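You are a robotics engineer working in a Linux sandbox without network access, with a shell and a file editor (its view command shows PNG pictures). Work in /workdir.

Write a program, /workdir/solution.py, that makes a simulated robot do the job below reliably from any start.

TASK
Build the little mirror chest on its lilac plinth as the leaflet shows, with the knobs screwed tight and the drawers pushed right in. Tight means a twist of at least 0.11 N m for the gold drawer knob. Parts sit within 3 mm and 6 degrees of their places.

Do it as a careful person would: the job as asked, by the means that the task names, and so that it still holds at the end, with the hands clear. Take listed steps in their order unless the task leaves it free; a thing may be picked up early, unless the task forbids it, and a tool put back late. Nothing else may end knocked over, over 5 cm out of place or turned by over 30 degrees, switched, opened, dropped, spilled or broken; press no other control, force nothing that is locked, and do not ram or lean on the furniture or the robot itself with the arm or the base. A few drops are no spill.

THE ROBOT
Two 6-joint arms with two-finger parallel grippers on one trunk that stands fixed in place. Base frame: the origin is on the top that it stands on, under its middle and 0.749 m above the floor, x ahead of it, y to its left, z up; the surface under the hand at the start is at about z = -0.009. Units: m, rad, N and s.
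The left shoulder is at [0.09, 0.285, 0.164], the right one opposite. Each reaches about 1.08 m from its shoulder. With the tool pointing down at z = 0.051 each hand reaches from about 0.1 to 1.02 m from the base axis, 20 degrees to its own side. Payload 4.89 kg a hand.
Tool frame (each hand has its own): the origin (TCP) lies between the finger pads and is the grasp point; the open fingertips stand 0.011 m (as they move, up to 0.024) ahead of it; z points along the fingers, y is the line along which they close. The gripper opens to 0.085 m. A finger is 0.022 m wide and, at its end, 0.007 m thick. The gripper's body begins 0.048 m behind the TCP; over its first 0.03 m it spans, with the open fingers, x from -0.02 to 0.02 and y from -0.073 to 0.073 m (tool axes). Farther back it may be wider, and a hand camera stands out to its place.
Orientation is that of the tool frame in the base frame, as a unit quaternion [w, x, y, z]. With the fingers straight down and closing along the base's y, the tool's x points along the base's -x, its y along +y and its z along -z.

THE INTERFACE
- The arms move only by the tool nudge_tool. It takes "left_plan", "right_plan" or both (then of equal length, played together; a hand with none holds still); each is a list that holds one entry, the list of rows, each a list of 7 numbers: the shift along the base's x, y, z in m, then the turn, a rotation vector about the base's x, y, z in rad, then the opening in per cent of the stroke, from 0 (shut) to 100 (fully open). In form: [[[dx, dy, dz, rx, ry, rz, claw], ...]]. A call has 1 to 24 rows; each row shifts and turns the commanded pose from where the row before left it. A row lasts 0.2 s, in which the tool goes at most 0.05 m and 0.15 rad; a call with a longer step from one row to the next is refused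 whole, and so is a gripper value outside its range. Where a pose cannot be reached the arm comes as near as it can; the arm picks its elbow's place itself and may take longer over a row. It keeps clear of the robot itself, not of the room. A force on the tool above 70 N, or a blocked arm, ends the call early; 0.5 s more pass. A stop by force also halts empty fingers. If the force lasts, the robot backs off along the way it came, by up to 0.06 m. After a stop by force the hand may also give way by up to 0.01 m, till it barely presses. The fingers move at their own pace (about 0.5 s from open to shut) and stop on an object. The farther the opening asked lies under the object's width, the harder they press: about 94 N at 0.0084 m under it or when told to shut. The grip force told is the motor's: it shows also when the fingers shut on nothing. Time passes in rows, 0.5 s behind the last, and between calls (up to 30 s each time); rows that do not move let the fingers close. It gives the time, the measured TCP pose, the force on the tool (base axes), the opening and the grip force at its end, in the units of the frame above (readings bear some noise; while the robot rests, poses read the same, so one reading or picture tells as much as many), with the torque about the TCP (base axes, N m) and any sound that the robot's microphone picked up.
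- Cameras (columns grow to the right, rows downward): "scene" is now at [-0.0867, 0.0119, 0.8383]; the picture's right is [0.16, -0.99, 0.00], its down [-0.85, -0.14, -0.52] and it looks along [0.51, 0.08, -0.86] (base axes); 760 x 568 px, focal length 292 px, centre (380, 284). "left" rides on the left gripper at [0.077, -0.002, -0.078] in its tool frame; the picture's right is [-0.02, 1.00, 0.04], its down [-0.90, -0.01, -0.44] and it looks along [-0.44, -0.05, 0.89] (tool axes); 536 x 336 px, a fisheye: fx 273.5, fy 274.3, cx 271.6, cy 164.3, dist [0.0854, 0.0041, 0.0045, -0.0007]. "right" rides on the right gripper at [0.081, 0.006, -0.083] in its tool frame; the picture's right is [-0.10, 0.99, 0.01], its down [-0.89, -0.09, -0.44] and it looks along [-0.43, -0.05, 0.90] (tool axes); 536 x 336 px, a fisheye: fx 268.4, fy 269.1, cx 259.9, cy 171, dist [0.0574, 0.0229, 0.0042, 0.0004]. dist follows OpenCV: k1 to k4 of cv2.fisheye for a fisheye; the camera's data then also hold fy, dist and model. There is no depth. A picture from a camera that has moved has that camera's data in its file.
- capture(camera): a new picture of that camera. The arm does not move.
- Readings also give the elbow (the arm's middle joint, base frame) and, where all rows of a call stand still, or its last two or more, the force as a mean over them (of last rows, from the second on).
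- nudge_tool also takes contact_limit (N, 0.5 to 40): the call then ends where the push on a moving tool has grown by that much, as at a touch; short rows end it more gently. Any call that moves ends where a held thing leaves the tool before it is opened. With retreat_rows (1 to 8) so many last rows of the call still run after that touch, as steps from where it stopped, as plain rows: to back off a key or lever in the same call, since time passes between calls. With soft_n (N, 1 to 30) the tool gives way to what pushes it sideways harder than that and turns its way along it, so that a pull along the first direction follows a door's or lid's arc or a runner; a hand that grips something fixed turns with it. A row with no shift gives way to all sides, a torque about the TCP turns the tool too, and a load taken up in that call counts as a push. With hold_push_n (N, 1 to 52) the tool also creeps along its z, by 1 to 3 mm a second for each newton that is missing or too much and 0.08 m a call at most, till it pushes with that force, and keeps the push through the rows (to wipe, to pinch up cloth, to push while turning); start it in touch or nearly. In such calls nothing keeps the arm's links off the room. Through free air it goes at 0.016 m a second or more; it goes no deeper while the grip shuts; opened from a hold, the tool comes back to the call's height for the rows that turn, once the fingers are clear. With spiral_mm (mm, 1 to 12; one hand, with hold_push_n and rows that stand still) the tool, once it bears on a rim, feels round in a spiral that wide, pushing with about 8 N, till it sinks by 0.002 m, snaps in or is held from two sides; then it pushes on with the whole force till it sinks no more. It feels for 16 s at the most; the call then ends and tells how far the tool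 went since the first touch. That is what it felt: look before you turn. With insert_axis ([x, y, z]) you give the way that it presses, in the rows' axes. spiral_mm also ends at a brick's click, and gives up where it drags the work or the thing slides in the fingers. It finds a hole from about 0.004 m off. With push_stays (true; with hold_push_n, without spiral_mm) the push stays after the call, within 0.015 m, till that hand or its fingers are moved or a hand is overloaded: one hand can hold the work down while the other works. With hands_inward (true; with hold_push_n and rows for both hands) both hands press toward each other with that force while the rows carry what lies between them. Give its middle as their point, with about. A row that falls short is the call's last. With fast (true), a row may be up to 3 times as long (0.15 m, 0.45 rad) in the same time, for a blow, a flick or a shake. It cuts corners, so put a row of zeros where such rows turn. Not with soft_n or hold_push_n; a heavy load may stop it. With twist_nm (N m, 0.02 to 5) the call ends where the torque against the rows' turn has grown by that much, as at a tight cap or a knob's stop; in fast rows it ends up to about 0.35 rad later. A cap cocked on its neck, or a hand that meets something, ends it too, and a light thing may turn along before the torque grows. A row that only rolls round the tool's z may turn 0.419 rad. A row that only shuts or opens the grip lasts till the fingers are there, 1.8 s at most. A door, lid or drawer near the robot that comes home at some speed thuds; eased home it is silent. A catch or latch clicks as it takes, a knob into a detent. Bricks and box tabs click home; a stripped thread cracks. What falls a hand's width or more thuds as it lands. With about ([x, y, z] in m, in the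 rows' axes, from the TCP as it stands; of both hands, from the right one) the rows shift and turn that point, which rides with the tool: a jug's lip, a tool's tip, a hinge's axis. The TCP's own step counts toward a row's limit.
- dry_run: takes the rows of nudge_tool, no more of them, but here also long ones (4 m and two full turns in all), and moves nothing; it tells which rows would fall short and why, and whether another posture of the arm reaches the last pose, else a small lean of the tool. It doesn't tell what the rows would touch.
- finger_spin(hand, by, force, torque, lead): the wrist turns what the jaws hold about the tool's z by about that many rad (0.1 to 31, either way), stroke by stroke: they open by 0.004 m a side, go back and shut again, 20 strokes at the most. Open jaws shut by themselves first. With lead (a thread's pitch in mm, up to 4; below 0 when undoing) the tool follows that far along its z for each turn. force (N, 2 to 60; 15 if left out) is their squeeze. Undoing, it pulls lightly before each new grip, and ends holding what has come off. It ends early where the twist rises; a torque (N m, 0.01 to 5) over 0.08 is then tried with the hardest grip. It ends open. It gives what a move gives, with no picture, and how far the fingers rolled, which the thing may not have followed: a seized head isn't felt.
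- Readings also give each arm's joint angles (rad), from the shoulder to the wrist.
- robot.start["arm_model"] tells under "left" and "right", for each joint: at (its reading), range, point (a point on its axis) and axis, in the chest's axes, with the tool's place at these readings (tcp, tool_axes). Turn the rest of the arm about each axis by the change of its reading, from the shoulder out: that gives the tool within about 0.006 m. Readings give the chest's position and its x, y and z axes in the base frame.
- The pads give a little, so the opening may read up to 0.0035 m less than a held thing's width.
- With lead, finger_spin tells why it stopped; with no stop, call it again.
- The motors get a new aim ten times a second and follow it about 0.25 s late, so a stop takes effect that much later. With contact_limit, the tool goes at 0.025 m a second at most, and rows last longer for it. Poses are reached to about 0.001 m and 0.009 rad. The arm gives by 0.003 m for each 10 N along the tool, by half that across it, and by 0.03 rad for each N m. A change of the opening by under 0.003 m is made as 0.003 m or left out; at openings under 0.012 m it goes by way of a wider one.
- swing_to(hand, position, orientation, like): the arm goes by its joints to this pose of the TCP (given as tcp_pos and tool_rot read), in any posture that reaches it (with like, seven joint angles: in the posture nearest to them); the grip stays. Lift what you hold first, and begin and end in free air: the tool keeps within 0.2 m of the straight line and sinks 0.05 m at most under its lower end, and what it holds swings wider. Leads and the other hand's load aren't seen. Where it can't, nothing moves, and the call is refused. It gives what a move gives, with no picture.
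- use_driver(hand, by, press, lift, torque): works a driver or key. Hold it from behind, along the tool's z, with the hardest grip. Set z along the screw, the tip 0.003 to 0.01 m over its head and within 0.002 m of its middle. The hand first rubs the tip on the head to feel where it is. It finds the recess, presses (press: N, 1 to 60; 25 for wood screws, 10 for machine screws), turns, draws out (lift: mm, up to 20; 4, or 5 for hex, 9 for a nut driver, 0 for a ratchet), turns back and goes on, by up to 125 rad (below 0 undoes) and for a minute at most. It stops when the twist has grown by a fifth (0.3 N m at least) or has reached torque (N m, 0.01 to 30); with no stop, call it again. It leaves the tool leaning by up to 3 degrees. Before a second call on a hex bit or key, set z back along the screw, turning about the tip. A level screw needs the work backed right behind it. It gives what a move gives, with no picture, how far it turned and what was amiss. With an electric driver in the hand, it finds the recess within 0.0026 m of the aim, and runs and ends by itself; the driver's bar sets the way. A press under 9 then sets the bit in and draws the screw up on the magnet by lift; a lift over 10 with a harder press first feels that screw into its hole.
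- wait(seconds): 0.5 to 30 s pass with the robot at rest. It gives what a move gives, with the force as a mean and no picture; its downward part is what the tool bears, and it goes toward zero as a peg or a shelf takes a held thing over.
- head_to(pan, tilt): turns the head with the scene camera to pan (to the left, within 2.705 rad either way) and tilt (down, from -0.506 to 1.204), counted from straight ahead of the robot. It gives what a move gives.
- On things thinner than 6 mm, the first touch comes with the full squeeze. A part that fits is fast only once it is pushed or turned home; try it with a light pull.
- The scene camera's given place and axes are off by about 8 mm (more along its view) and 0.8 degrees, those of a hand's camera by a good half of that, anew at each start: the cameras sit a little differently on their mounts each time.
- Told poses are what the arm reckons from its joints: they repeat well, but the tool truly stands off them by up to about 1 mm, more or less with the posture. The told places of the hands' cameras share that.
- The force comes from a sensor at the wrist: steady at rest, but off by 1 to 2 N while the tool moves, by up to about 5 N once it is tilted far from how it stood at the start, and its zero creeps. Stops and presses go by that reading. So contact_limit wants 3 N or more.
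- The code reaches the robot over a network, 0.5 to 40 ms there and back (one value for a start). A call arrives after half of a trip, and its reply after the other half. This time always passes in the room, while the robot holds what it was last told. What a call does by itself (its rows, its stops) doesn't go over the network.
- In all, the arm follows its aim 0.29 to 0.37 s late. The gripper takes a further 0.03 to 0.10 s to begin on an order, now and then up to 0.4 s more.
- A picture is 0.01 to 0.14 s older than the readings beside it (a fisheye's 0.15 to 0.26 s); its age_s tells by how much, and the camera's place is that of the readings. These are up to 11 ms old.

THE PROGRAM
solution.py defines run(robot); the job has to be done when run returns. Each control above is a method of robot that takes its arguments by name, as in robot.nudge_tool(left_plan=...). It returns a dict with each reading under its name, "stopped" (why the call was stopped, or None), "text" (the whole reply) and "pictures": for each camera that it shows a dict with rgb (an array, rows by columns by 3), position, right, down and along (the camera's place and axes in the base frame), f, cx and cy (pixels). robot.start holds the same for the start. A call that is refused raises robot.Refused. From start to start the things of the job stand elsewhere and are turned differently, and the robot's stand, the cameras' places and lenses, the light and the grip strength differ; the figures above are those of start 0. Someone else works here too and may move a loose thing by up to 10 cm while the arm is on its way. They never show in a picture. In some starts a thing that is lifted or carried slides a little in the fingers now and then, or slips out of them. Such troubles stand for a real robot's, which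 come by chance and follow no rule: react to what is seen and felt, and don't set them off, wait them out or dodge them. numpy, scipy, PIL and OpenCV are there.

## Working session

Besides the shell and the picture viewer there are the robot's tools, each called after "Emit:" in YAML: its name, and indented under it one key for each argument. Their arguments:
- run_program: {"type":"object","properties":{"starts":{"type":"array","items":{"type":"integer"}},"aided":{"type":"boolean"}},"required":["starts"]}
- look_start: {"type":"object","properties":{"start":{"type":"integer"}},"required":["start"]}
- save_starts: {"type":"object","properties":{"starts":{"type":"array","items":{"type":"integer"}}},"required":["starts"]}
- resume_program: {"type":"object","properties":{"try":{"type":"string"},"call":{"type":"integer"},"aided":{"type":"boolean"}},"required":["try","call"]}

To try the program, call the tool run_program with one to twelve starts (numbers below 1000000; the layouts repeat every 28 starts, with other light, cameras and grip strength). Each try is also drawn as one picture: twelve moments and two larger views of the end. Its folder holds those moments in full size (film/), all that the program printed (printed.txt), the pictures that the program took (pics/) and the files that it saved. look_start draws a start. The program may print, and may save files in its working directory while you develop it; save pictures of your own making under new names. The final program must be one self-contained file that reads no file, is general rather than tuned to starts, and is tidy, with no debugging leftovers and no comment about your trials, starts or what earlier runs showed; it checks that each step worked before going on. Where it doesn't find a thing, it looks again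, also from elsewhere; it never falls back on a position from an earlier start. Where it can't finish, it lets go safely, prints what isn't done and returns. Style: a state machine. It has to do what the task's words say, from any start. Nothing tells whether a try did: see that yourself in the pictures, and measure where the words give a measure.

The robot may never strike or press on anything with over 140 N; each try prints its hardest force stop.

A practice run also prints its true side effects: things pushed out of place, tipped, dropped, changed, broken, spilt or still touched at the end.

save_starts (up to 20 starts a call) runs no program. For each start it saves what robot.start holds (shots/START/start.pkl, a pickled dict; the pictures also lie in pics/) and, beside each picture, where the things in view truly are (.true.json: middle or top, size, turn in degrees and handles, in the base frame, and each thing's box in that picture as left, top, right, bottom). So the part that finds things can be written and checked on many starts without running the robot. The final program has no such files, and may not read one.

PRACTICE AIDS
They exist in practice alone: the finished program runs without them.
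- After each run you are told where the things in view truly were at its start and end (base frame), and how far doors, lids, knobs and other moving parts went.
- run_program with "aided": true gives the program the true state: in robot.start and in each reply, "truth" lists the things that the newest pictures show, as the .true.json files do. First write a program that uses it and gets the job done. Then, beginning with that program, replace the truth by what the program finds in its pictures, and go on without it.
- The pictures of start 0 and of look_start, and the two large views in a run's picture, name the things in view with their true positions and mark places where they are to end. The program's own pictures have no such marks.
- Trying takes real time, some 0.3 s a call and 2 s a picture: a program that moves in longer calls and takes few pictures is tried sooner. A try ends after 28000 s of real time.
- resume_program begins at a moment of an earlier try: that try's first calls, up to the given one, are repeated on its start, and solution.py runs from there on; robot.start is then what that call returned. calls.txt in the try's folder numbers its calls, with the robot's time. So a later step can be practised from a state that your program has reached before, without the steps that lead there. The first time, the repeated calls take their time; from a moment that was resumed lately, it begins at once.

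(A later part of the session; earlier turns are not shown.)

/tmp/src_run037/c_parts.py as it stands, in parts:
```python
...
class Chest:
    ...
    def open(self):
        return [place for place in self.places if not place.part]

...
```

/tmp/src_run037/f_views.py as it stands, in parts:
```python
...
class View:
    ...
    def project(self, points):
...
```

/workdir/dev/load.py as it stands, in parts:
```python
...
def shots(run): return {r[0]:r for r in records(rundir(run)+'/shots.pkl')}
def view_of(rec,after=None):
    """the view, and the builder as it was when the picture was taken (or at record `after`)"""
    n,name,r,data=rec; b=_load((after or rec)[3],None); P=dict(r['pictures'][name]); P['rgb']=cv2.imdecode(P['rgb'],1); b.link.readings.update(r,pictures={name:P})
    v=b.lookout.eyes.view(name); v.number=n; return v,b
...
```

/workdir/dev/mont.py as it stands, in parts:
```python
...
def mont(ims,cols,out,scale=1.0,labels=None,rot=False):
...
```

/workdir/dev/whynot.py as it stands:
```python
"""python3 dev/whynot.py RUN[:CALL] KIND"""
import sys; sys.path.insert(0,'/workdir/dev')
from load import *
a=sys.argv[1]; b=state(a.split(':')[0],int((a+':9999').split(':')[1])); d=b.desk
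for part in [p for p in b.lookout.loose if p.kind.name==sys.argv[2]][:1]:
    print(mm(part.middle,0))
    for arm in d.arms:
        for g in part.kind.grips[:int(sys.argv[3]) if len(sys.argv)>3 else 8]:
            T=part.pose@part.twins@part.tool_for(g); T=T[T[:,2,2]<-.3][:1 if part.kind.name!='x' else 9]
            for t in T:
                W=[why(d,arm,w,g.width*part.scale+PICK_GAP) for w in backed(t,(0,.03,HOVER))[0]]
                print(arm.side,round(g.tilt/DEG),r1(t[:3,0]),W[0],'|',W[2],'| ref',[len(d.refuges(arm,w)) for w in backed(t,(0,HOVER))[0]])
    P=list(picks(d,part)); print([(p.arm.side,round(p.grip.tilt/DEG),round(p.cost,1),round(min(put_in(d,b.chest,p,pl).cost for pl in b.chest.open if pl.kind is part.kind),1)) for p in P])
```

Emit:
run_program:
  starts: [74,56,59,55,32,33,34,38,40,44,45,48]

```text
start 74: the program ran to its end; ended at 3177 s after 1679 calls; force stops 0; side effects: none; picture: runs/037_start74/film.png
truly, at the start (base frame, m): lilac chest plinth middle [0.231, -0.02, 0.008], turned 68.0 degrees; short chest wall middle [0.208, 0.387, 0.035], turned 99.0 degrees; short chest wall middle [0.218, 0.33, 0.035], turned 99.0 degrees; short chest wall middle [0.227, 0.273, 0.035], turned 99.0 degrees; short chest wall middle [0.236, 0.216, 0.035], turned 99.0 degrees; long chest wall middle [0.306, 0.315, 0.035], turned 99.0 degrees; lilac chest top middle [0.496, 0.276, 0.013], turned -91.0 degrees; floral chest drawer middle [0.293, -0.186, 0.041], turned -159.0 degrees; floral chest drawer middle [0.329, -0.306, 0.041], turned 59.0 degrees; floral chest drawer middle [0.213, -0.381, 0.041], turned 43.0 degrees; grooved mirror post middle [0.418, -0.149, 0.052], turned -158.0 degrees; grooved mirror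 post middle [0.469, -0.349, 0.052], turned 19.0 degrees; acrylic mirror pane middle [0.443, -0.249, 0.042], turned 104.0 degrees; lilac heart rail middle [0.408, 0.066, 0.022], turned 20.0 degrees; gold drawer knob middle [0.109, -0.059, 0.009], turned -76.0 degrees; gold drawer knob middle [0.156, -0.238, 0.009], turned -65.0 degrees
truly, at the end (base frame, m): lilac chest plinth middle [0.227, -0.009, 0.008], turned 115.0 degrees; short chest wall middle [0.19, 0.082, 0.039], turned -65.0 degrees; short chest wall middle [0.218, 0.023, 0.039], turned -65.0 degrees; short chest wall middle [0.246, -0.036, 0.039], turned -65.0 degrees; short chest wall middle [0.274, -0.095, 0.039], turned 115.0 degrees; long chest wall middle [0.192, -0.026, 0.039], turned 115.0 degrees; lilac chest top middle [0.227, -0.009, 0.078], turned 115.0 degrees; floral chest drawer middle [0.205, 0.052, 0.039], turned 115.0 degrees; floral chest drawer middle [0.261, -0.064, 0.039], turned 115.0 degrees; floral chest drawer middle [0.233, -0.006, 0.039], turned 115.0 degrees; grooved mirror post middle [0.233, -0.071, 0.126], turned 115.0 degrees; grooved mirror post middle [0.184, 0.034, 0.126], turned -64.0 degrees; acrylic mirror pane middle [0.209, -0.019, 0.128], turned 115.0 degrees; lilac heart rail middle [0.208, -0.018, 0.187], turned -65.0 degrees; gold drawer knob middle [0.299, -0.046, 0.039], turned -65.0 degrees; gold drawer knob middle [0.271, 0.012, 0.039], turned 115.0 degrees
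FETCH: the top is not between the fingers
DELIVER: the right arm fell short of its aim
DELIVER: the post met something above its place
DELIVER: the post met something above its place
FETCH: the post is not where it was
SEARCH: not found: post
SEARCH: not found: post
The chest is built.

start 56: the program ran to its end; ended at 2463 s after 1326 calls; force stops 0; side effects: none; picture: runs/037_start56/film.png
truly, at the start (base frame, m): lilac chest plinth middle [0.258, 0.113, -0.002], turned 67.0 degrees; short chest wall middle [0.248, 0.5, 0.022], turned 66.0 degrees; short chest wall middle [0.226, 0.452, 0.022], turned -113.0 degrees; short chest wall middle [0.205, 0.405, 0.022], turned 66.0 degrees; short chest wall middle [0.184, 0.358, 0.022], turned 66.0 degrees; long chest wall middle [0.285, 0.398, 0.022], turned 66.0 degrees; lilac chest top middle [0.541, 0.437, 0.003], turned 49.0 degrees; floral chest drawer middle [0.357, 0.052, 0.028], turned 7.0 degrees; floral chest drawer middle [0.313, -0.065, 0.028], turned -107.0 degrees; floral chest drawer middle [0.331, -0.268, 0.028], turned -63.0 degrees; grooved mirror post middle [0.424, -0.052, 0.037], turned 98.0 degrees; grooved mirror post middle [0.427, -0.236, 0.037], turned -169.0 degrees; acrylic mirror pane middle [0.425, -0.144, 0.028], turned -90.0 degrees; lilac heart rail middle [0.449, 0.058, 0.01], turned -104.0 degrees; gold drawer knob middle [0.228, -0.066, -0.001], turned -146.0 degrees; gold drawer knob middle [0.326, -0.137, -0.001], turned -77.0 degrees
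truly, at the end (base frame, m): lilac chest plinth middle [0.231, 0.138, -0.002], turned 74.0 degrees; short chest wall middle [0.26, 0.221, 0.026], turned -106.0 degrees; short chest wall middle [0.227, 0.109, 0.026], turned 74.0 degrees; short chest wall middle [0.211, 0.053, 0.026], turned 74.0 degrees; long chest wall middle [0.198, 0.148, 0.026], turned 74.0 degrees; lilac chest top middle [0.231, 0.138, 0.06], turned 74.0 degrees; floral chest drawer middle [0.22, 0.081, 0.026], turned 74.0 degrees; floral chest drawer middle [0.253, 0.192, 0.026], turned 74.0 degrees; floral chest drawer middle [0.236, 0.136, 0.026], turned 74.0 degrees; grooved mirror post middle [0.228, 0.193, 0.103], turned -106.0 degrees; grooved mirror post middle [0.198, 0.094, 0.103], turned 73.0 degrees; acrylic mirror pane middle [0.214, 0.144, 0.105], turned -107.0 degrees; lilac heart rail middle [0.214, 0.144, 0.158], turned 73.0 degrees; gold drawer knob middle [0.273, 0.126, 0.026], turned -106.0 degrees; gold drawer knob middle [0.29, 0.182, 0.026], turned -106.0 degrees; gold drawer knob middle [0.257, 0.07, 0.026], turned -106.0 degrees
FETCH: the top slipped out of the fingers
DELIVER: the rail slipped out of the fingers
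The chest is built.

start 59: the program ran to its end; ended at 2110 s after 1213 calls; force stops 0; side effects: none; picture: runs/037_start59/film.png
truly, at the start (base frame, m): lilac chest plinth middle [0.251, 0.021, 0.003], turned -167.0 degrees; short chest wall middle [0.243, 0.382, 0.029], turned 80.0 degrees; short chest wall middle [0.234, 0.325, 0.029], turned 80.0 degrees; short chest wall middle [0.224, 0.269, 0.029], turned 80.0 degrees; short chest wall middle [0.215, 0.213, 0.029], turned 80.0 degrees; long chest wall middle [0.311, 0.283, 0.029], turned 80.0 degrees; lilac chest top middle [0.474, 0.303, 0.009], turned 15.0 degrees; floral chest drawer middle [0.277, -0.154, 0.036], turned -102.0 degrees; floral chest drawer middle [0.11, -0.106, 0.036], turned 100.0 degrees; floral chest drawer middle [0.259, -0.35, 0.036], turned 79.0 degrees; grooved mirror post middle [0.366, -0.184, 0.047], turned 72.0 degrees; grooved mirror post middle [0.324, -0.384, 0.047], turned -9.0 degrees; acrylic mirror pane middle [0.345, -0.284, 0.037], turned 78.0 degrees; lilac heart rail middle [0.066, 0.176, 0.017], turned 61.0 degrees; gold drawer knob middle [0.042, -0.074, 0.005], turned -84.0 degrees; gold drawer knob middle [0.179, -0.154, 0.005], turned 160.0 degrees
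truly, at the end (base frame, m): lilac chest plinth middle [0.231, -0.038, 0.003], turned 131.0 degrees; short chest wall middle [0.171, 0.038, 0.034], turned -49.0 degrees; short chest wall middle [0.214, -0.011, 0.034], turned -49.0 degrees; short chest wall middle [0.256, -0.059, 0.034], turned -49.0 degrees; long chest wall middle [0.202, -0.063, 0.034], turned -49.0 degrees; lilac chest top middle [0.231, -0.038, 0.072], turned 131.0 degrees; floral chest drawer middle [0.279, -0.082, 0.034], turned 132.0 degrees; floral chest drawer middle [0.236, -0.034, 0.034], turned 132.0 degrees; floral chest drawer middle [0.194, 0.014, 0.034], turned 131.0 degrees; grooved mirror post middle [0.253, -0.095, 0.119], turned 131.0 degrees; grooved mirror post middle [0.178, -0.009, 0.119], turned -49.0 degrees; acrylic mirror pane middle [0.216, -0.051, 0.121], turned 131.0 degrees; lilac heart rail middle [0.216, -0.052, 0.18], turned 131.0 degrees; gold drawer knob middle [0.31, -0.054, 0.034], turned -48.0 degrees; gold drawer knob middle [0.225, 0.041, 0.034], turned 131.0 degrees; gold drawer knob middle [0.267, -0.006, 0.034], turned -48.0 degrees
The chest is built.

start 55: the program ran to its end; ended at 2079 s after 1223 calls; force stops 0; side effects: none; picture: runs/037_start55/film.png
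truly, at the start (base frame, m): lilac chest plinth middle [0.293, 0.077, 0.008], turned -84.0 degrees; short chest wall middle [0.199, 0.414, 0.035], turned 100.0 degrees; short chest wall middle [0.209, 0.356, 0.035], turned 100.0 degrees; short chest wall middle [0.219, 0.299, 0.035], turned 100.0 degrees; short chest wall middle [0.228, 0.242, 0.035], turned 100.0 degrees; long chest wall middle [0.298, 0.342, 0.035], turned 100.0 degrees; lilac chest top middle [0.481, 0.355, 0.013], turned -177.0 degrees; floral chest drawer middle [0.354, -0.093, 0.041], turned -88.0 degrees; floral chest drawer middle [0.377, -0.184, 0.041], turned -107.0 degrees; floral chest drawer middle [0.277, -0.294, 0.041], turned -61.0 degrees; grooved mirror post middle [0.454, -0.088, 0.052], turned 13.0 degrees; grooved mirror post middle [0.477, -0.295, 0.052], turned -169.0 degrees; acrylic mirror pane middle [0.466, -0.192, 0.042], turned 97.0 degrees; lilac heart rail middle [0.45, 0.093, 0.022], turned -80.0 degrees; gold drawer knob middle [0.135, -0.044, 0.009], turned -102.0 degrees; gold drawer knob middle [0.267, -0.134, 0.009], turned -40.0 degrees
truly, at the end (base frame, m): lilac chest plinth middle [0.166, 0.011, 0.008], turned 110.0 degrees; short chest wall middle [0.137, 0.105, 0.039], turned 110.0 degrees; short chest wall middle [0.16, 0.043, 0.039], turned -70.0 degrees; short chest wall middle [0.205, -0.079, 0.039], turned -70.0 degrees; long chest wall middle [0.129, -0.003, 0.039], turned -70.0 degrees; lilac chest top middle [0.166, 0.011, 0.078], turned 110.0 degrees; floral chest drawer middle [0.149, 0.074, 0.039], turned 110.0 degrees; floral chest drawer middle [0.195, -0.049, 0.039], turned 110.0 degrees; floral chest drawer middle [0.173, 0.013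, 0.038], turned -70.0 degrees; grooved mirror post middle [0.167, -0.051, 0.126], turned 110.0 degrees; grooved mirror post middle [0.127, 0.058, 0.126], turned -70.0 degrees; acrylic mirror pane middle [0.147, 0.004, 0.128], turned -70.0 degrees; lilac heart rail middle [0.45, 0.093, 0.022], turned -80.0 degrees; gold drawer knob middle [0.213, 0.028, 0.04], turned -76.0 degrees; gold drawer knob middle [0.19, 0.088, 0.039], turned -70.0 degrees
CHOOSE: there is no way to fit the rail
CHOOSE: there is no way to fit the rail
CHOOSE: there is no way to fit the rail
CHOOSE: there is no way to fit the rail
CHOOSE: there is no way to fit the rail
CHOOSE: there is no way to fit the rail
CHOOSE: there is no way to fit the rail
CHOOSE: there is no way to fit the rail
CHOOSE: there is no way to fit the rail
CHOOSE: there is no way to fit the rail
CHOOSE: there is no way to fit the rail
CHOOSE: there is no way to fit the rail
CHOOSE: there is no way to fit the rail
CHOOSE: there is no way to fit the rail
CHOOSE: there is no way to fit the rail
Not done: a rail is not fitted.

start 32: the program ran to its end; ended at 1958 s after 1141 calls; force stops 0; side effects: none; picture: runs/037_start32/film.png
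truly, at the start (base frame, m): lilac chest plinth middle [0.312, 0.055, 0.006], turned 2.0 degrees; short chest wall middle [0.273, 0.39, 0.03], turned 65.0 degrees; short chest wall middle [0.25, 0.343, 0.03], turned 65.0 degrees; short chest wall middle [0.227, 0.295, 0.03], turned 65.0 degrees; short chest wall middle [0.205, 0.247, 0.03], turned 65.0 degrees; long chest wall middle [0.309, 0.285, 0.03], turned 65.0 degrees; lilac chest top middle [0.564, 0.354, 0.011], turned 172.0 degrees; floral chest drawer middle [0.362, -0.038, 0.036], turned -115.0 degrees; floral chest drawer middle [0.212, -0.244, 0.036], turned -108.0 degrees; floral chest drawer middle [0.271, -0.379, 0.036], turned -68.0 degrees; grooved mirror post middle [0.392, -0.226, 0.046], turned -172.0 degrees; grooved mirror post middle [0.395, -0.416, 0.046], turned 91.0 degrees; acrylic mirror pane middle [0.393, -0.321, 0.037], turned 91.0 degrees; lilac heart rail middle [0.165, -0.07, 0.018], turned -115.0 degrees; gold drawer knob middle [0.263, -0.069, 0.007], turned -76.0 degrees; gold drawer knob middle [0.293, -0.309, 0.007], turned 49.0 degrees
truly, at the end (base frame, m): lilac chest plinth middle [0.293, 0.081, 0.006], turned 8.0 degrees; short chest wall middle [0.383, 0.088, 0.034], turned 8.0 degrees; short chest wall middle [0.323, 0.08, 0.034], turned -172.0 degrees; short chest wall middle [0.205, 0.064, 0.034], turned -172.0 degrees; short chest wall middle [0.264, 0.072, 0.034], turned -172.0 degrees; lilac chest top middle [0.293, 0.081, 0.069], turned 8.0 degrees; floral chest drawer middle [0.293, 0.075, 0.034], turned 8.0 degrees; floral chest drawer middle [0.235, 0.066, 0.034], turned 8.0 degrees; floral chest drawer middle [0.352, 0.083, 0.034], turned 8.0 degrees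; grooved mirror post middle [0.238, 0.093, 0.113], turned 8.0 degrees; grooved mirror post middle [0.343, 0.107, 0.113], turned -172.0 degrees; acrylic mirror pane middle [0.291, 0.1, 0.115], turned 8.0 degrees; lilac heart rail middle [0.291, 0.099, 0.169], turned -172.0 degrees; gold drawer knob middle [0.24, 0.028, 0.034], turned 8.0 degrees; gold drawer knob middle [0.358, 0.045, 0.034], turned 8.0 degrees; gold drawer knob middle [0.299, 0.036, 0.034], turned 8.0 degrees
The chest is built.

start 33: the program ran to its end; ended at 2202 s after 1211 calls; force stops 0; side effects: none; picture: runs/037_start33/film.png
truly, at the start (base frame, m): lilac chest plinth middle [0.33, 0.055, -0.003], turned 161.0 degrees; short chest wall middle [0.21, 0.36, 0.021], turned 115.0 degrees; short chest wall middle [0.231, 0.313, 0.021], turned 115.0 degrees; short chest wall middle [0.253, 0.266, 0.021], turned 115.0 degrees; short chest wall middle [0.275, 0.219, 0.021], turned 115.0 degrees; long chest wall middle [0.311, 0.321, 0.021], turned 115.0 degrees; lilac chest top middle [0.486, 0.366, 0.002], turned -152.0 degrees; floral chest drawer middle [0.343, -0.13, 0.027], turned -68.0 degrees; floral chest drawer middle [0.333, -0.206, 0.027], turned -98.0 degrees; floral chest drawer middle [0.354, -0.309, 0.027], turned -119.0 degrees; grooved mirror post middle [0.436, -0.142, 0.036], turned -79.0 degrees; grooved mirror post middle [0.438, -0.327, 0.036], turned 96.0 degrees; acrylic mirror pane middle [0.437, -0.234, 0.027], turned 91.0 degrees; lilac heart rail middle [0.136, 0.167, 0.009], turned -92.0 degrees; gold drawer knob middle [0.264, -0.115, -0.002], turned 163.0 degrees; gold drawer knob middle [0.167, -0.103, -0.002], turned 136.0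 degrees
truly, at the end (base frame, m): lilac chest plinth middle [0.261, -0.005, -0.003], turned 127.0 degrees; short chest wall middle [0.212, 0.067, 0.025], turned -52.0 degrees; short chest wall middle [0.247, 0.021, 0.025], turned 127.0 degrees; short chest wall middle [0.283, -0.025, 0.025], turned 127.0 degrees; long chest wall middle [0.234, -0.026, 0.025], turned -53.0 degrees; lilac chest top middle [0.261, -0.005, 0.059], turned 128.0 degrees; floral chest drawer middle [0.301, -0.048, 0.025], turned 127.0 degrees; floral chest drawer middle [0.266, -0.002, 0.025], turned 127.0 degrees; floral chest drawer middle [0.23, 0.044, 0.025], turned 127.0 degrees; grooved mirror post middle [0.279, -0.057, 0.102], turned 127.0 degrees; grooved mirror post middle [0.215, 0.025, 0.102], turned -52.0 degrees; acrylic mirror pane middle [0.248, -0.016, 0.104], turned 128.0 degrees; lilac heart rail middle [0.247, -0.016, 0.157], turned -52.0 degrees; gold drawer knob middle [0.261, 0.067, 0.025], turned 127.0 degrees; gold drawer knob middle [0.296, 0.021, 0.025], turned -53.0 degrees
The chest is built.

start 34: the program ran to its end; ended at 2797 s after 1457 calls; force stops 0; side effects: none; picture: runs/037_start34/film.png
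truly, at the start (base frame, m): lilac chest plinth middle [0.335, 0.075, 0.0], turned -59.0 degrees; short chest wall middle [0.21, 0.373, 0.025], turned -85.0 degrees; short chest wall middle [0.216, 0.319, 0.025], turned 96.0 degrees; short chest wall middle [0.221, 0.266, 0.025], turned 96.0 degrees; long chest wall middle [0.291, 0.355, 0.025], turned 96.0 degrees; lilac chest top middle [0.44, 0.384, 0.005], turned 90.0 degrees; floral chest drawer middle [0.314, -0.083, 0.031], turned -66.0 degrees; floral chest drawer middle [0.17, -0.152, 0.031], turned -96.0 degrees; floral chest drawer middle [0.351, -0.302, 0.031], turned -152.0 degrees; grooved mirror post middle [0.392, -0.113, 0.041], turned -157.0 degrees; grooved mirror post middle [0.452, -0.297, 0.041], turned 27.0 degrees; acrylic mirror pane middle [0.422, -0.205, 0.032], turned 107.0 degrees; lilac heart rail middle [0.072, 0.155, 0.013], turned 79.0 degrees; gold drawer knob middle [0.211, 0.046, 0.001], turned -160.0 degrees; gold drawer knob middle [0.147, -0.227, 0.001], turned -69.0 degrees; gold drawer knob middle [0.311, -0.18, 0.001], turned 51.0 degrees
truly, at the end (base frame, m): lilac chest plinth middle [0.265, 0.139, 0.0], turned 3.0 degrees; short chest wall middle [0.175, 0.131, 0.029], turned 3.0 degrees; long chest wall middle [0.264, 0.175, 0.029], turned 3.0 degrees; lilac chest top middle [0.266, 0.139, 0.065], turned 3.0 degrees; floral chest drawer middle [0.265, 0.133, 0.029], turned 3.0 degrees; floral chest drawer middle [0.326, 0.136, 0.029], turned 3.0 degrees; floral chest drawer middle [0.204, 0.13, 0.029], turned 3.0 degrees; grooved mirror post middle [0.211, 0.156, 0.11], turned 3.0 degrees; grooved mirror post middle [0.319, 0.161, 0.11], turned -177.0 degrees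; acrylic mirror pane middle [0.265, 0.159, 0.112], turned 3.0 degrees; lilac heart rail middle [0.265, 0.159, 0.167], turned -178.0 degrees; gold drawer knob middle [0.206, 0.091, 0.029], turned 3.0 degrees; gold drawer knob middle [0.267, 0.093, 0.029], turned -177.0 degrees; gold drawer knob middle [0.327, 0.096, 0.029], turned -178.0 degrees
FETCH: the rail is not where it was
FETCH: the fingers met something on their way to the top
FETCH: the top is not where it was
DELIVER: the chest is not where it was
DELIVER: the knob slipped out of the fingers
The chest is built.

start 38: the program ran to its end; ended at 2467 s after 1418 calls; force stops 0; side effects: none; picture: runs/037_start38/film.png
truly, at the start (base frame, m): lilac chest plinth middle [0.211, 0.093, 0.004], turned 172.0 degrees; short chest wall middle [0.246, 0.418, 0.028], turned 81.0 degrees; short chest wall middle [0.238, 0.365, 0.028], turned 81.0 degrees; short chest wall middle [0.229, 0.312, 0.028], turned 81.0 degrees; short chest wall middle [0.221, 0.259, 0.028], turned 81.0 degrees; long chest wall middle [0.311, 0.326, 0.028], turned 81.0 degrees; lilac chest top middle [0.518, 0.317, 0.008], turned -109.0 degrees; floral chest drawer middle [0.288, -0.066, 0.034], turned -113.0 degrees; floral chest drawer middle [0.285, -0.169, 0.034], turned 1.0 degrees; floral chest drawer middle [0.3, -0.245, 0.034], turned 115.0 degrees; grooved mirror post middle [0.435, -0.141, 0.044], turned 85.0 degrees; grooved mirror post middle [0.406, -0.33, 0.044], turned 73.0 degrees; acrylic mirror pane middle [0.42, -0.235, 0.035], turned 81.0 degrees; lilac heart rail middle [0.415, 0.099, 0.016], turned 165.0 degrees; gold drawer knob middle [0.199, -0.1, 0.005], turned -124.0 degrees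; gold drawer knob middle [0.119, -0.201, 0.005], turned -73.0 degrees
truly, at the end (base frame, m): lilac chest plinth middle [0.2, 0.053, 0.004], turned 109.0 degrees; short chest wall middle [0.176, 0.14, 0.032], turned -71.0 degrees; short chest wall middle [0.195, 0.083, 0.032], turned -71.0 degrees; short chest wall middle [0.214, 0.026, 0.032], turned 109.0 degrees; short chest wall middle [0.233, -0.031, 0.032], turned 109.0 degrees; long chest wall middle [0.166, 0.041, 0.032], turned 109.0 degrees; lilac chest top middle [0.2, 0.053, 0.068], turned 109.0 degrees; floral chest drawer middle [0.186, 0.111, 0.032], turned 108.0 degrees; floral chest drawer middle [0.225, -0.002, 0.032], turned 109.0 degrees; floral chest drawer middle [0.206, 0.056, 0.032], turned 108.0 degrees; grooved mirror post middle [0.199, -0.004, 0.112], turned 109.0 degrees; grooved mirror post middle [0.164, 0.097, 0.112], turned -72.0 degrees; acrylic mirror pane middle [0.181, 0.046, 0.114], turned -71.0 degrees; lilac heart rail middle [0.182, 0.046, 0.168], turned -71.0 degrees; gold drawer knob middle [0.262, 0.011, 0.032], turned 109.0 degrees; gold drawer knob middle [0.224, 0.123, 0.032], turned 108.0 degrees
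FETCH: the top is not between the fingers
The chest is built.

start 40: the program ran to its end; ended at 1928 s after 1139 calls; force stops 0; side effects: none; picture: runs/037_start40/film.png
truly, at the start (base frame, m): lilac chest plinth middle [0.339, 0.078, 0.002], turned 143.0 degrees; short chest wall middle [0.234, 0.44, 0.028], turned 90.0 degrees; short chest wall middle [0.234, 0.383, 0.028], turned 90.0 degrees; short chest wall middle [0.234, 0.327, 0.028], turned 90.0 degrees; short chest wall middle [0.235, 0.27, 0.028], turned 90.0 degrees; long chest wall middle [0.317, 0.355, 0.028], turned 90.0 degrees; lilac chest top middle [0.496, 0.355, 0.007], turned 131.0 degrees; floral chest drawer middle [0.251, -0.082, 0.034], turned -35.0 degrees; floral chest drawer middle [0.147, -0.213, 0.034], turned 144.0 degrees; floral chest drawer middle [0.189, -0.351, 0.034], turned -157.0 degrees; grooved mirror post middle [0.403, -0.143, 0.045], turned 99.0 degrees; grooved mirror post middle [0.437, -0.341, 0.045], turned 11.0 degrees; acrylic mirror pane middle [0.42, -0.242, 0.035], turned 100.0 degrees; lilac heart rail middle [0.13, -0.034, 0.015], turned -74.0 degrees; gold drawer knob middle [0.34, -0.157, 0.003], turned -70.0 degrees; gold drawer knob middle [0.238, -0.148, 0.003], turned -86.0 degrees
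truly, at the end (base frame, m): lilac chest plinth middle [0.296, 0.113, 0.002], turned -4.0 degrees; short chest wall middle [0.391, 0.101, 0.032], turned -5.0 degrees; short chest wall middle [0.327, 0.105, 0.032], turned -4.0 degrees; short chest wall middle [0.264, 0.11, 0.032], turned 176.0 degrees; short chest wall middle [0.201, 0.115, 0.032], turned -4.0 degrees; lilac chest top middle [0.296, 0.113, 0.07], turned -4.0 degrees; floral chest drawer middle [0.232, 0.111, 0.032], turned -4.0 degrees; floral chest drawer middle [0.359, 0.101, 0.032], turned -6.0 degrees; floral chest drawer middle [0.296, 0.107, 0.032], turned -4.0 degrees; grooved mirror post middle [0.241, 0.137, 0.117], turned -4.0 degrees; grooved mirror post middle [0.354, 0.129, 0.117], turned 176.0 degrees; acrylic mirror pane middle [0.298, 0.133, 0.119], turned 176.0 degrees; lilac heart rail middle [0.298, 0.133, 0.176], turned -4.0 degrees; gold drawer knob middle [0.355, 0.06, 0.032], turned -6.0 degrees; gold drawer knob middle [0.23, 0.07, 0.032], turned -4.0 degrees; gold drawer knob middle [0.293, 0.065, 0.032], turned 176.0 degrees
The chest is built.

start 44: the program ran to its end; ended at 2346 s after 1291 calls; force stops 0; side effects: none; picture: runs/037_start44/film.png
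truly, at the start (base frame, m): lilac chest plinth middle [0.323, 0.046, 0.001], turned 109.0 degrees; short chest wall middle [0.283, 0.434, 0.025], turned 97.0 degrees; short chest wall middle [0.289, 0.382, 0.025], turned 96.0 degrees; short chest wall middle [0.295, 0.33, 0.025], turned 97.0 degrees; short chest wall middle [0.301, 0.278, 0.025], turned 97.0 degrees; long chest wall middle [0.368, 0.365, 0.025], turned 97.0 degrees; lilac chest top middle [0.576, 0.299, 0.006], turned -170.0 degrees; floral chest drawer middle [0.363, -0.118, 0.031], turned -106.0 degrees; floral chest drawer middle [0.344, -0.281, 0.031], turned -102.0 degrees; floral chest drawer middle [0.334, -0.379, 0.031], turned -94.0 degrees; grooved mirror post middle [0.405, -0.218, 0.041], turned 106.0 degrees; grooved mirror post middle [0.455, -0.398, 0.041], turned -155.0 degrees; acrylic mirror pane middle [0.43, -0.308, 0.032], turned 106.0 degrees; lilac heart rail middle [0.452, 0.071, 0.013], turned -99.0 degrees; gold drawer knob middle [0.108, -0.069, 0.002], turned -160.0 degrees; gold drawer knob middle [0.327, -0.199, 0.002], turned -98.0 degrees
truly, at the end (base frame, m): lilac chest plinth middle [0.223, 0.076, 0.001], turned 85.0 degrees; short chest wall middle [0.235, 0.163, 0.029], turned 85.0 degrees; short chest wall middle [0.23, 0.104, 0.029], turned 85.0 degrees; short chest wall middle [0.226, 0.046, 0.029], turned 85.0 degrees; short chest wall middle [0.221, -0.013, 0.029], turned 85.0 degrees; long chest wall middle [0.188, 0.079, 0.029], turned 85.0 degrees; lilac chest top middle [0.223, 0.076, 0.064], turned 85.0 degrees; floral chest drawer middle [0.224, 0.017, 0.029], turned 85.0 degrees; floral chest drawer middle [0.229, 0.075, 0.029], turned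 86.0 degrees; floral chest drawer middle [0.234, 0.134, 0.029], turned 85.0 degrees; grooved mirror post middle [0.201, 0.026, 0.107], turned 85.0 degrees; grooved mirror post middle [0.209, 0.13, 0.107], turned -94.0 degrees; acrylic mirror pane middle [0.205, 0.078, 0.109], turned 85.0 degrees; lilac heart rail middle [0.205, 0.078, 0.163], turned 85.0 degrees; gold drawer knob middle [0.272, 0.131, 0.029], turned 85.0 degrees; gold drawer knob middle [0.262, 0.014, 0.029], turned 85.0 degrees
FETCH: the drawer is not between the fingers
The chest is built.

start 45: the program ran to its end; ended at 2041 s after 1173 calls; force stops 0; side effects: none; picture: runs/037_start45/film.png
truly, at the start (base frame, m): lilac chest plinth middle [0.267, 0.07, -0.001], turned -88.0 degrees; short chest wall middle [0.208, 0.437, 0.025], turned 104.0 degrees; short chest wall middle [0.222, 0.381, 0.025], turned 104.0 degrees; short chest wall middle [0.236, 0.325, 0.025], turned 104.0 degrees; short chest wall middle [0.25, 0.269, 0.025], turned 104.0 degrees; long chest wall middle [0.311, 0.373, 0.025], turned 104.0 degrees; lilac chest top middle [0.448, 0.466, 0.004], turned -41.0 degrees; floral chest drawer middle [0.322, -0.088, 0.032], turned -90.0 degrees; floral chest drawer middle [0.355, -0.207, 0.032], turned -63.0 degrees; floral chest drawer middle [0.317, -0.321, 0.032], turned 25.0 degrees; grooved mirror post middle [0.441, -0.093, 0.043], turned 103.0 degrees; grooved mirror post middle [0.489, -0.293, 0.043], turned -159.0 degrees; acrylic mirror pane middle [0.465, -0.193, 0.033], turned 103.0 degrees; lilac heart rail middle [0.403, 0.017, 0.012], turned -105.0 degrees; gold drawer knob middle [0.19, -0.111, 0.0], turned 59.0 degrees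; gold drawer knob middle [0.142, -0.121, 0.0], turned -69.0 degrees
truly, at the end (base frame, m): lilac chest plinth middle [0.204, 0.109, -0.001], turned 16.0 degrees; short chest wall middle [0.299, 0.131, 0.029], turned 16.0 degrees; short chest wall middle [0.236, 0.113, 0.029], turned -164.0 degrees; short chest wall middle [0.174, 0.096, 0.029], turned 16.0 degrees; short chest wall middle [0.111, 0.078, 0.029], turned -164.0 degrees; lilac chest top middle [0.203, 0.11, 0.068], turned 16.0 degrees; floral chest drawer middle [0.204, 0.103, 0.03], turned 16.0 degrees; floral chest drawer middle [0.267, 0.12, 0.03], turned 15.0 degrees; floral chest drawer middle [0.142, 0.086, 0.03], turned 16.0 degrees; grooved mirror post middle [0.253, 0.145, 0.116], turned -164.0 degrees; grooved mirror post middle [0.142, 0.114, 0.116], turned 16.0 degrees; acrylic mirror pane middle [0.198, 0.13, 0.118], turned -164.0 degrees; lilac heart rail middle [0.198, 0.13, 0.177], turned -164.0 degrees; gold drawer knob middle [0.154, 0.045, 0.03], turned 16.0 degrees; gold drawer knob middle [0.216, 0.062, 0.03], turned -164.0 degrees; gold drawer knob middle [0.278, 0.079, 0.03], turned 15.0 degrees
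FETCH: the drawer is not between the fingers
The chest is built.

start 48: the program ran to its end; ended at 2681 s after 1592 calls; force stops 0; side effects: none; picture: runs/037_start48/film.png
truly, at the start (base frame, m): lilac chest plinth middle [0.3, 0.093, 0.003], turned 99.0 degrees; short chest wall middle [0.266, 0.431, 0.027], turned 76.0 degrees; short chest wall middle [0.253, 0.38, 0.027], turned 76.0 degrees; short chest wall middle [0.24, 0.33, 0.027], turned 76.0 degrees; short chest wall middle [0.227, 0.279, 0.027], turned 76.0 degrees; long chest wall middle [0.321, 0.336, 0.027], turned 76.0 degrees; lilac chest top middle [0.487, 0.326, 0.008], turned 154.0 degrees; floral chest drawer middle [0.375, -0.058, 0.033], turned 157.0 degrees; floral chest drawer middle [0.228, -0.209, 0.033], turned -91.0 degrees; floral chest drawer middle [0.324, -0.285, 0.033], turned 169.0 degrees; grooved mirror post middle [0.433, -0.135, 0.043], turned -175.0 degrees; grooved mirror post middle [0.434, -0.322, 0.043], turned 100.0 degrees; acrylic mirror pane middle [0.433, -0.229, 0.034], turned 90.0 degrees; lilac heart rail middle [0.396, 0.088, 0.015], turned -93.0 degrees; gold drawer knob middle [0.142, -0.027, 0.004], turned 165.0 degrees; gold drawer knob middle [0.114, -0.202, 0.004], turned 57.0 degrees
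truly, at the end (base frame, m): lilac chest plinth middle [0.2, 0.048, 0.003], turned 106.0 degrees; short chest wall middle [0.179, 0.135, 0.031], turned 106.0 degrees; short chest wall middle [0.196, 0.078, 0.031], turned -74.0 degrees; short chest wall middle [0.213, 0.021, 0.031], turned 106.0 degrees; short chest wall middle [0.229, -0.035, 0.031], turned 106.0 degrees; long chest wall middle [0.166, 0.039, 0.031], turned 106.0 degrees; lilac chest top middle [0.2, 0.048, 0.066], turned 106.0 degrees; floral chest drawer middle [0.222, -0.007, 0.031], turned 107.0 degrees; floral chest drawer middle [0.205, 0.05, 0.031], turned 106.0 degrees; floral chest drawer middle [0.189, 0.107, 0.031], turned 108.0 degrees; grooved mirror post middle [0.196, -0.007, 0.11], turned 106.0 degrees; grooved mirror post middle [0.167, 0.093, 0.11], turned -74.0 degrees; acrylic mirror pane middle [0.182, 0.044, 0.111], turned -74.0 degrees; lilac heart rail middle [0.181, 0.043, 0.165], turned 106.0 degrees; gold drawer knob middle [0.259, 0.004, 0.031], turned 107.0 degrees; gold drawer knob middle [0.242, 0.061, 0.031], turned 106.0 degrees
DELIVER: the short wall met something above its place
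FETCH: the top is not between the fingers
The chest is built.
```

```bash
cd /workdir
cat dev/knobs.py; for d in runs/037_*; do echo -n "${d:14}: "; awk '/tighten/{t=1} / stroke /{if(t){l=$NF}; t=0} /== CHECK/{if(l!=""){printf "%s ",l; l=""}}' $d/log.txt; echo; done
```

```text
import sys,re,ast,glob
for run in sys.argv[1:]:
  for d in sorted(glob.glob(f'/workdir/runs/{run}')):
    print('---',d.split('/')[-1]); on=False; last=None
    for l in open(d+'/log.txt'):
        w=l.split()
        if w[2]=='plan': on=w[3]=='Screwing'
        if not on or w[2] in('==','chest','host','part'): continue
        L=[ast.literal_eval(x) for x in re.findall(r'\[[-0-9., e]*\]',l)]
        key=w[2]+(w[3] if w[2]=='feel' else '')
        if key!=last: print(('\n'+w[1]+' ' if w[2]=='plan' else '| ')+key,end=' ')
        last=key
        if w[2]=='feel': k=int(w[3]); print('%.1f:%.1f'%(L[0][k],L[1][k]),end=' ')
        elif w[2]=='stroke': print(('S' if float(w[3])<.9 else '')+'%d'%round(100*L[0][5]),end=' ')
        elif w[2]=='tighten': print('%d'%round(100*L[0][5]),end=' ')
        elif w[2]=='load': print(w[3],L[0][0],L[0][2],end=' ')
        elif w[2] in('grip','seated?'): print(*w[3:5],end=' ')
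        elif w[2]=='pressing': print(L[0][2],end=' ')
        else: print(' '.join(w[3:])[:90],end=' ')
    print()
32: 0.51] 0.54] 0.43] 
33: 0.4] 0.41] 0.51] 
34: 0.24] 0.39] 0.31] 
38: 0.4] 0.46] 0.31] 
40: 0.62] 0.89] 0.77] 
44: 0.35] 0.49] 0.37] 
45: 0.53] 0.72] 0.84] 
48: 0.41] 0.4] 0.35] 
55: 0.45] 0.51] 0.66] 
56: 0.23] 0.27] 0.26] 
59: 0.62] 0.62] 0.55] 
74: 0.3] 0.38] 0.57] 
```

```bash
cd /workdir && grep -n "found\|confirm\| plan \|part drawer\|room\|site\|seated? drawer" runs/037_start55/log.txt | cut -c1-150 | head -60; python3 dev/whynot.py 037_start55 rail 10 | cut -c1-150 | awk 'NR<=11||NR>21'
```

```text
4:   69 #51 room [0.95] [-10.5, 2.5, 4.9, 0.0, 0.1, -0.3]
17:  113 #88 room [0.87, 0.87] [-10.8, 0.6, 8.9, 0.3, 0.9, -0.1]
18:  113 #88 found top [(0.91, [482.0, 355.0])]
19:  113 #88 found drawer [(0.79, [377.0, -184.0]), (0.72, [277.0, -294.0]), (0.66, [354.0, -93.0]), (0.35, [137.0, -350.0]), (0.32, [698.0, 299.0]), 
20:  113 #88 found rail [(0.86, [451.0, 94.0]), (0.42, [519.0, 317.0]), (0.41, [441.0, 391.0]), (0.37, [514.0, 394.0])]
21:  113 #88 found knob [(1.02, [336.0, -431.0]), (1.0, [136.0, -43.0]), (0.97, [267.0, -134.0]), (0.36, [748.0, -473.0]), (0.36, [144.0, 313.0])]
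22:  113 #88 site [47.4, -99.1, -0.0, -0.0, 0.0, -161.0] 12.58 ['knob']
24:  113 #88 plan Handling knob left 3.51 tilt 55.0
33:  173 #107 plan Seating long wall right 3.51 tilt 0.0
51:  224 #139 plan Dragging long wall right 1.15 tilt 0.0
57:  262 #155 plan Seating short wall right 3.49 tilt 0.0
75:  317 #190 plan Seating short wall right 3.47 tilt 0.0
93:  376 #222 plan Seating short wall right 3.7 tilt 0.0
112:  429 #255 plan Seating short wall left 6.46 tilt 30.0
130:  479 #287 plan Seating top right 4.76 tilt 15.0
156:  548 #335 plan Handling drawer left 3.03 tilt 0.0
158:  568 #340   part drawer 0.81 234 0.81 [0.6, 0.8, 0.1, 0.0, -0.3, -0.1]
163:  588 #354   part drawer 0.9 234 0.9 [0.1, 2.4, 0.1, -0.1, -0.3, -0.4]
165:  588 #354 plan Sliding drawer left 4.32 tilt 45.0
167:  594 #357   part drawer 0.71 313 0.71 [-0.6, -0.8, 0.1, -0.3, -0.0, 0.0]
184:  638 #388   seated? drawer 1 0.85 1.5 28.5 [1.5, 0.1, 28.5, 0.0, -0.0, -0.0]
186:  638 #388 plan Pushing drawer left 1.7 tilt 45.0
191:  655 #399   seated? drawer 1 0.71 1.7 8.1 [1.4, 0.1, 8.0, -0.0, 0.2, -0.0]
193:  655 #399 plan Pushing drawer left 1.76 tilt 45.0
198:  668 #409   seated? drawer 1 0.74 1.7 7.6 [1.4, 0.2, 7.5, -0.0, 0.2, 0.0]
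200:  668 #409 plan Pushing drawer left 4.64 tilt 55.0
205:  680 #419   seated? drawer 1 0.65 0.3 -0.3 [-0.3, 0.0, -0.3, -0.0, -0.0, 0.0]
207:  680 #419 plan Handling drawer left 3.16 tilt 0.0
209:  693 #423   part drawer 0.73 234 0.73 [-1.0, -0.8, 0.1, 0.0, 0.1, -0.3]
214:  716 #436   part drawer 0.71 234 0.71 [1.0, 0.0, 0.0, 0.0, 0.1, -0.1]
216:  716 #436 plan Sliding drawer right 3.1 tilt 45.0
218:  729 #441   part drawer 0.64 328 0.64 [-0.3, 0.9, 0.2, -0.0, -0.1, 0.0]
235:  774 #474   seated? drawer 1 0.55 0.1 29.9 [-0.5, -0.1, 29.7, 0.0, 0.3, 0.0]
237:  774 #474 plan Pushing drawer right 1.43 tilt 45.0
242:  791 #486   seated? drawer 1 0.47 0.3 13.0 [-0.5, 0.0, 12.9, 0.0, 0.2, 0.0]
244:  791 #486 plan Pushing drawer right 1.42 tilt 45.0
249:  806 #496   seated? drawer 1 0.74 0.1 8.1 [-0.2, -0.0, 8.1, -0.0, 0.1, 0.0]
251:  806 #496 plan Pushing drawer right 1.42 tilt 45.0
256:  818 #506   seated? drawer 1 0.8 0.0 1.2 [-0.1, -0.1, 1.1, -0.0, 0.1, -0.0]
258:  818 #506 plan Sliding drawer left 5.93 tilt 35.0
260:  827 #510   part drawer 0.76 275 0.76 [-0.1, 0.9, 0.2, 0.2, -0.0, -0.0]
277:  876 #546   seated? drawer 1 0.93 0.2 28.2 [-0.2, 0.1, 28.1, -0.0, 0.0, 0.0]
279:  876 #546 plan Pushing drawer left 1.95 tilt 45.0
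284:  892 #556   seated? drawer 1 0.71 0.4 -0.1 [-0.2, 0.1, -0.1, -0.0, -0.1, -0.0]
286:  892 #556 plan Screwing knob left 4.6 tilt 55.0
363: 1207 #725   seated? drawer 3 0.82 0.3 1.6 [-0.3, -0.0, 1.6, -0.0, 0.0, 0.0]
367: 1207 #725 plan Pushing drawer left 3.24 tilt 45.0
372: 1219 #734   seated? drawer 1 0.73 0.5 -0.3 [-0.4, 0.1, -0.3, -0.0, -0.1, -0.0]
374: 1219 #734 plan Screwing knob left 4.92 tilt 45.0
452: 1534 #904   seated? drawer 3 0.67 0.2 1.5 [-0.2, 0.1, 1.4, -0.0, 0.1, 0.0]
456: 1534 #904 plan Pushing drawer left 2.71 tilt 45.0
461: 1545 #913   seated? drawer 1 0.72 0.2 -0.3 [0.1, 0.1, -0.3, -0.0, -0.0, -0.0]
463: 1545 #913 plan Screwing knob left 7.11 tilt 45.0
550: 1878 #1107   seated? drawer 3 0.69 1.0 3.9 [-0.8, 0.1, 3.8, -0.0, -0.2, 0.0]
554: 1878 #1107 plan Pushing drawer left 2.89 tilt 45.0
559: 1891 #1116   seated? drawer 1 0.79 0.5 -0.2 [-0.4, 0.1, -0.3, -0.0, -0.1, 0.0]
561: 1891 #1116 plan Seating post left 3.18 tilt 0.0
581: 1940 #1150 plan Seating post right 3.13 tilt 0.0
586: 1956 #1159 plan Seating post right 3.13 tilt 0.0
605: 1996 #1189 plan Seating pane right 3.2 tilt 0.0
[451.0, 94.0, 22.0]
left 0 [0.2, -1.0, 0.0] leaflet[0] -5 | ok | ref [28, 28]
left 0 [-0.2, 1.0, -0.0] leaflet[0] -5 | ok | ref [28, 28]
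left 15 [0.2, -1.0, 0.3] leaflet[0] -4 | ok | ref [28, 28]
left 15 [-0.2, 1.0, -0.3] leaflet[0] -4 | ok | ref [28, 28]
left -15 [0.2, -1.0, -0.3] leaflet[0] -7 | ok | ref [28, 28]
left -15 [-0.2, 1.0, 0.3] leaflet[0] -7 | ok | ref [28, 28]
left 30 [0.1, -0.9, 0.5] leaflet[0] -6 | ok | ref [28, 28]
left 30 [-0.1, 0.9, -0.5] leaflet[0] -6 | ok | ref [28, 28]
left -30 [0.1, -0.9, -0.5] leaflet[0] -11 | leaflet[0] 29 | ref [28, 28]
left -30 [-0.1, 0.9, 0.5] leaflet[0] -11 | leaflet[0] 29 | ref [28, 28]
[]
```

```bash
cd /workdir && python3 dev/knobs.py 037_start56 | sed 's/| width [-0-9. ]*//g; s/| stroke //g' | cut -c250-900; cat > /tmp/t2.py <<'E'
exec(open('/workdir/dev/load.py').read().split("if __name__")[0])
S=shots('037_start55'); ims=[];lab=[]
for n in [n for n in S if 420<n<476]:
    v,b=view_of(S[n]); p=b.job.part
    im=cv2.getRectSubPix(np.asarray(v.picture['rgb']),(230,230),tuple(map(float,v.project(p.middle)))); ims.append(im); lab.append(n)
mont(ims,4,'my/v.png',1.4,lab,True)
E
python3 /tmp/t2.py; sed -n '/^class Shape/,/^class Thing/p' src/b_shapes.py | head -75; sed -n '/^def on_edge/,/^def calibrate/p' src/f_views.py | grep -v '^$'
```

```text
hten 2 -3 3 7 1 7 11 22 20 15 15 S1 -4 1 1 0 4 -2 0 2 1 -2 3 -2 9 0 2 2 4 11 | tighten 13 8 18 15 19 12 20 24 26 24 27 S-1 12 | tighten 10 25 16 16 11 13 11 37 S23 | seated? drawer 3 knob 3 
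2 1 0 2 -1 2 1 -1 4 1 0 2 8 2 -1 -2 -7 4 -5 2 11 13 | tighten -5 24 21 32 25 7 11 27 36 S18 6 17 | tighten 18 27 36 S20 7 12 | tighten -6 24 20 25 21 3 7 29 43 S27 | seated? drawer 3 knob 3 
 3 3 0 0 -1 2 -9 0 2 -4 -1 2 5 3 | said: stopped in row 12 (right hand): the torque grew by the amount asked; the commanded pose is S-8 | tighten 3 14 12 14 18 28 35 S1 -4 -3 1 0 -1 5 4 13 | tighten 7 11 22 31 39 S26 | seated? drawer 3 knob 3 
class Shape:
    """Blocks and upright cylinders, less those of the colour "hole", with points on their
    edges and faces. The clarity is less than one if it mirrors its background, which hides edges."""

    def __init__(self, solids, spacing=3 * MM, rounding=0.0, clarity=1.0):
        self.solids, self.rounding, self.clarity = solids, rounding, clarity
        self.colours = np.array([solid.colour for solid in solids])
        self.middles = np.array([(solid.low + solid.high) / 2 for solid in solids])
        self.halves = np.array([(solid.high - solid.low) / 2 for solid in solids])
        self.round = np.array([solid.round for solid in solids])
        self.full = self.colours != "hole"
        self.low = (self.middles - self.halves)[self.full].min(0)
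        self.high = (self.middles + self.halves)[self.full].max(0)
        self.middle, self.radius = (self.low + self.high) / 2, norm(self.high - self.low) / 2
        if spacing:
            self.sample_edges(spacing)
            self.sample_faces(1.5 * spacing)
            self.corners = (self.middles[:, None] + self.halves[:, None] * CORNERS)[~self.round].reshape(-1, 3)
            self.cover = np.vstack([self.corners, self.edge_points[::3]])

    def gaps(self, points):
        """The signed distance from each point to each solid."""
        q = np.abs(points[..., None, :] - self.middles)
        if self.round.any():
            q[..., 0] = np.where(self.round, np.hypot(q[..., 0], q[..., 1]), q[..., 0])
            q[..., 1] *= ~self.round
        q -= self.halves
        return norm(np.maximum(q, 0)) + np.minimum(q.max(-1), 0)

    def contains(self, points):
        inside = self.gaps(points) < 0
        return inside[..., self.full].any(-1) & ~inside[..., ~self.full].any(-1)

    def blocks(self, eye, points):
        """Whether the shape lies between the eye and each point."""
        halves = self.halves[self.full]
        start = (eye - self.middles[self.full]) / halves
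        ray = (points - eye)[:, None] / halves
        ray[np.abs(ray) < 1e-9] = 1e-9
        near = ((-np.sign(ray) - start) / ray).max(2)
        far = ((np.sign(ray) - start) / ray).min(2)
        if self.round.any():
            a, b = dot(ray[..., :2], ray[..., :2]), dot(ray[..., :2], start[:, :2])
            square = b * b - a * (dot(start[:, :2], start[:, :2]) - 1)
            root = np.where(self.round[self.full], np.sign(square) * np.abs(square) ** 0.5, np.inf)
            near, far = np.maximum(near, (-b - root) / a), np.minimum(far, (-b + root) / a)
        return ((near < far) & (far > 0) & (near < 1)).any(1)

    def sample_edges(self, spacing):
        """Points on the outer edges, with each edge's direction and its two faces' normals."""
        samples = []
        for middle, half, is_round in zip(self.middles, self.halves, self.round):
            if is_round:
                rays = heading(np.linspace(0, 2 * np.pi, 8 + int(6 * half[0] / spacing))[1:])
                samples += [(middle + half * (ray + end * EZ), ray, EZ)
                            for ray in rays for end in (-1, 1)]
                continue
            for k, (i, j) in itertools.product(range(3), itertools.product((-1, 1), repeat=2)):
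                along, u, v = np.roll(np.eye(3), -k, 0)
                count = max(1, round(2 * half[k] / spacing))
                samples += [(middle + half * (share * along + i * u + j * v), u, v)
                            for share in (np.arange(count) + 0.5) * 2 / count - 1]
        points, u, v = np.moveaxis(np.array(samples), 1, 0)
        around = np.stack([u + v, u - v, -u - v, v - u], 1)
        filled = self.contains(points[:, None] + around * 0.05 * MM)
        keep = (filled.sum(1) == 1) & (self.colour_at(points) != "pink")
        out = -(around * filled[..., None]).sum(1)
        self.edge_points, self.edge_ways = points[keep], np.cross(u, v)[keep]
        self.edge_faces = np.stack([w * dot(w, out)[:, None] for w in (u, v)], 1)[keep]

    def sample_faces(self, spacing):
        """Points just off the outer faces, with their colours."""
        faces = []
        for middle, half, is_round in zip(self.middles, self.halves, self.round):
            counts = np.ceil(2 * half / spacing).astype(int)
def on_edge(edges):
    offsets, weights = nearest_peaks(edges.contrast)
    return weights * (np.abs(offsets) < np.maximum(0.8, 0.5 * MM * norm(edges.gains)))
def edge_support(things, views, others):
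    """For each visible edge point, how surely the views show an edge there."""
    return on_edge(gather_edges(things, views, others, 2))
def best_step(gains, contrast):
    """Search the steps that stay within the unit box for the one that puts most points on edges."""
    rng = np.random.default_rng(0)
    some = rng.permutation(len(gains))[:300]
    gains, merit = gains[some] * View.SAMPLES_PER_PIXEL, contrast[some] / (contrast[some] + 1.5)
    steps = rng.uniform(-1, 1, (5000, 6)) * rng.uniform(0.3, 1.3, (5000, 1)).clip(0, 1)
    pixel = 1 / np.maximum(np.sqrt((gains ** 2).mean(0)), 8)
    for blur, kept in ((3, 60), (2, 20), (1, 6), (0.5, 1)):
        columns = np.rint(steps @ gains.T + merit.shape[1] // 2).astype(int).clip(0, merit.shape[1] - 1)
        scores = ndimage.gaussian_filter1d(merit, blur)[np.arange(len(merit)), columns].mean(1)
        best = steps[np.argsort(0.01 * dot(steps, steps) - scores)[:kept]]
        steps = np.vstack([best, np.repeat(best, 900 // kept, 0) + rng.normal(size=(900, 6)) * blur * pixel * 0.7])
    return best[0]
def fit(things, views, others, slack, frame=None):
    """Move the things as one till their edges lie on those in the views; gives their edge support.
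    slack is how far they may shift and turn along the axes of the frame (level, at the first
    one's middle, if left out).
    """
    frame = pose(things[0].middle) if frame is None else frame
    starts, state = [thing.pose for thing in things], np.zeros(7)
    def measure(reach):
        shifted = frame @ moved(state[:6] * slack)
        for thing, start in zip(things, starts):
            thing.pose = shifted @ inverse(frame) @ start
        edges = gather_edges(things, views, others, reach)
        levers = np.cross(edges.points - shifted[:3, 3], edges.gains)
        gains = np.c_[edges.gains @ frame[:3, :3], levers @ frame[:3, :3]] * slack
        return np.c_[gains, edges.swells * MM], edges
    gains, _ = measure(1)
    if len(gains) < 12:
        return np.zeros(0)
    reach = min(45, round(np.abs(gains[:, :6]).sum(1).max()) + 2)
    if reach > 4:
        gains, edges = measure(reach)
        state[:6] = best_step(gains[:, :6], edges.contrast)
    for reach in (3, 2, 2):
        gains, edges = measure(reach)
        offsets, weights = nearest_peaks(edges.contrast)
        step = np.zeros(7)
        for width in reach * np.array([1, 0.5, 0.35, 0.3]):
            weighted = gains.T * weights / (1 + ((offsets - gains @ step) / width) ** 2) ** 2
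            step = np.linalg.solve(weighted @ gains + 6 * np.eye(7), weighted @ offsets - 6 * state)
        state[:6] += step[:6]
    return on_edge(measure(2)[1])
def share(support):
    return float(support.sum() / max(len(support), 12))
def locate(things, views, others, slacks, frame=None, moves=(pose(),), enough=0.74):
    """Fit the things after each of the moves, with ever more slack till enough of their edges are seen.
    They are left where they explain most edges. Tells the share of their edges that was seen there.
    """
    start, results = things[0].pose, []
    for k, freedom in enumerate(slacks):
        for move in moves:
            move_all(things, move @ start @ inverse(things[0].pose))
            support = fit(things, views, others, freedom, frame)
            results.append(((support - 0.45 - 0.03 * k).sum(), share(support), things[0].pose))
        _, seen, best = max(results, key=lambda result: result[0])
        if seen > enough:
            break
    move_all(things, best @ inverse(things[0].pose))
    return seen
def spins(point, count):
    """Evenly spread turns about the upright through a point."""
    return [turned(EZ * 2 * np.pi * k / count, point) for k in range(count)]
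def slack(shift, turn, rise=0.5, lean=0.15):
    """The slack (mm, degrees) of something that stands on a level surface."""
    return np.array([shift, shift, rise, 0, 0, 0]) * MM + np.array([0, 0, 0, lean, lean, turn]) * DEG
def calibrate(plinth, views):
```

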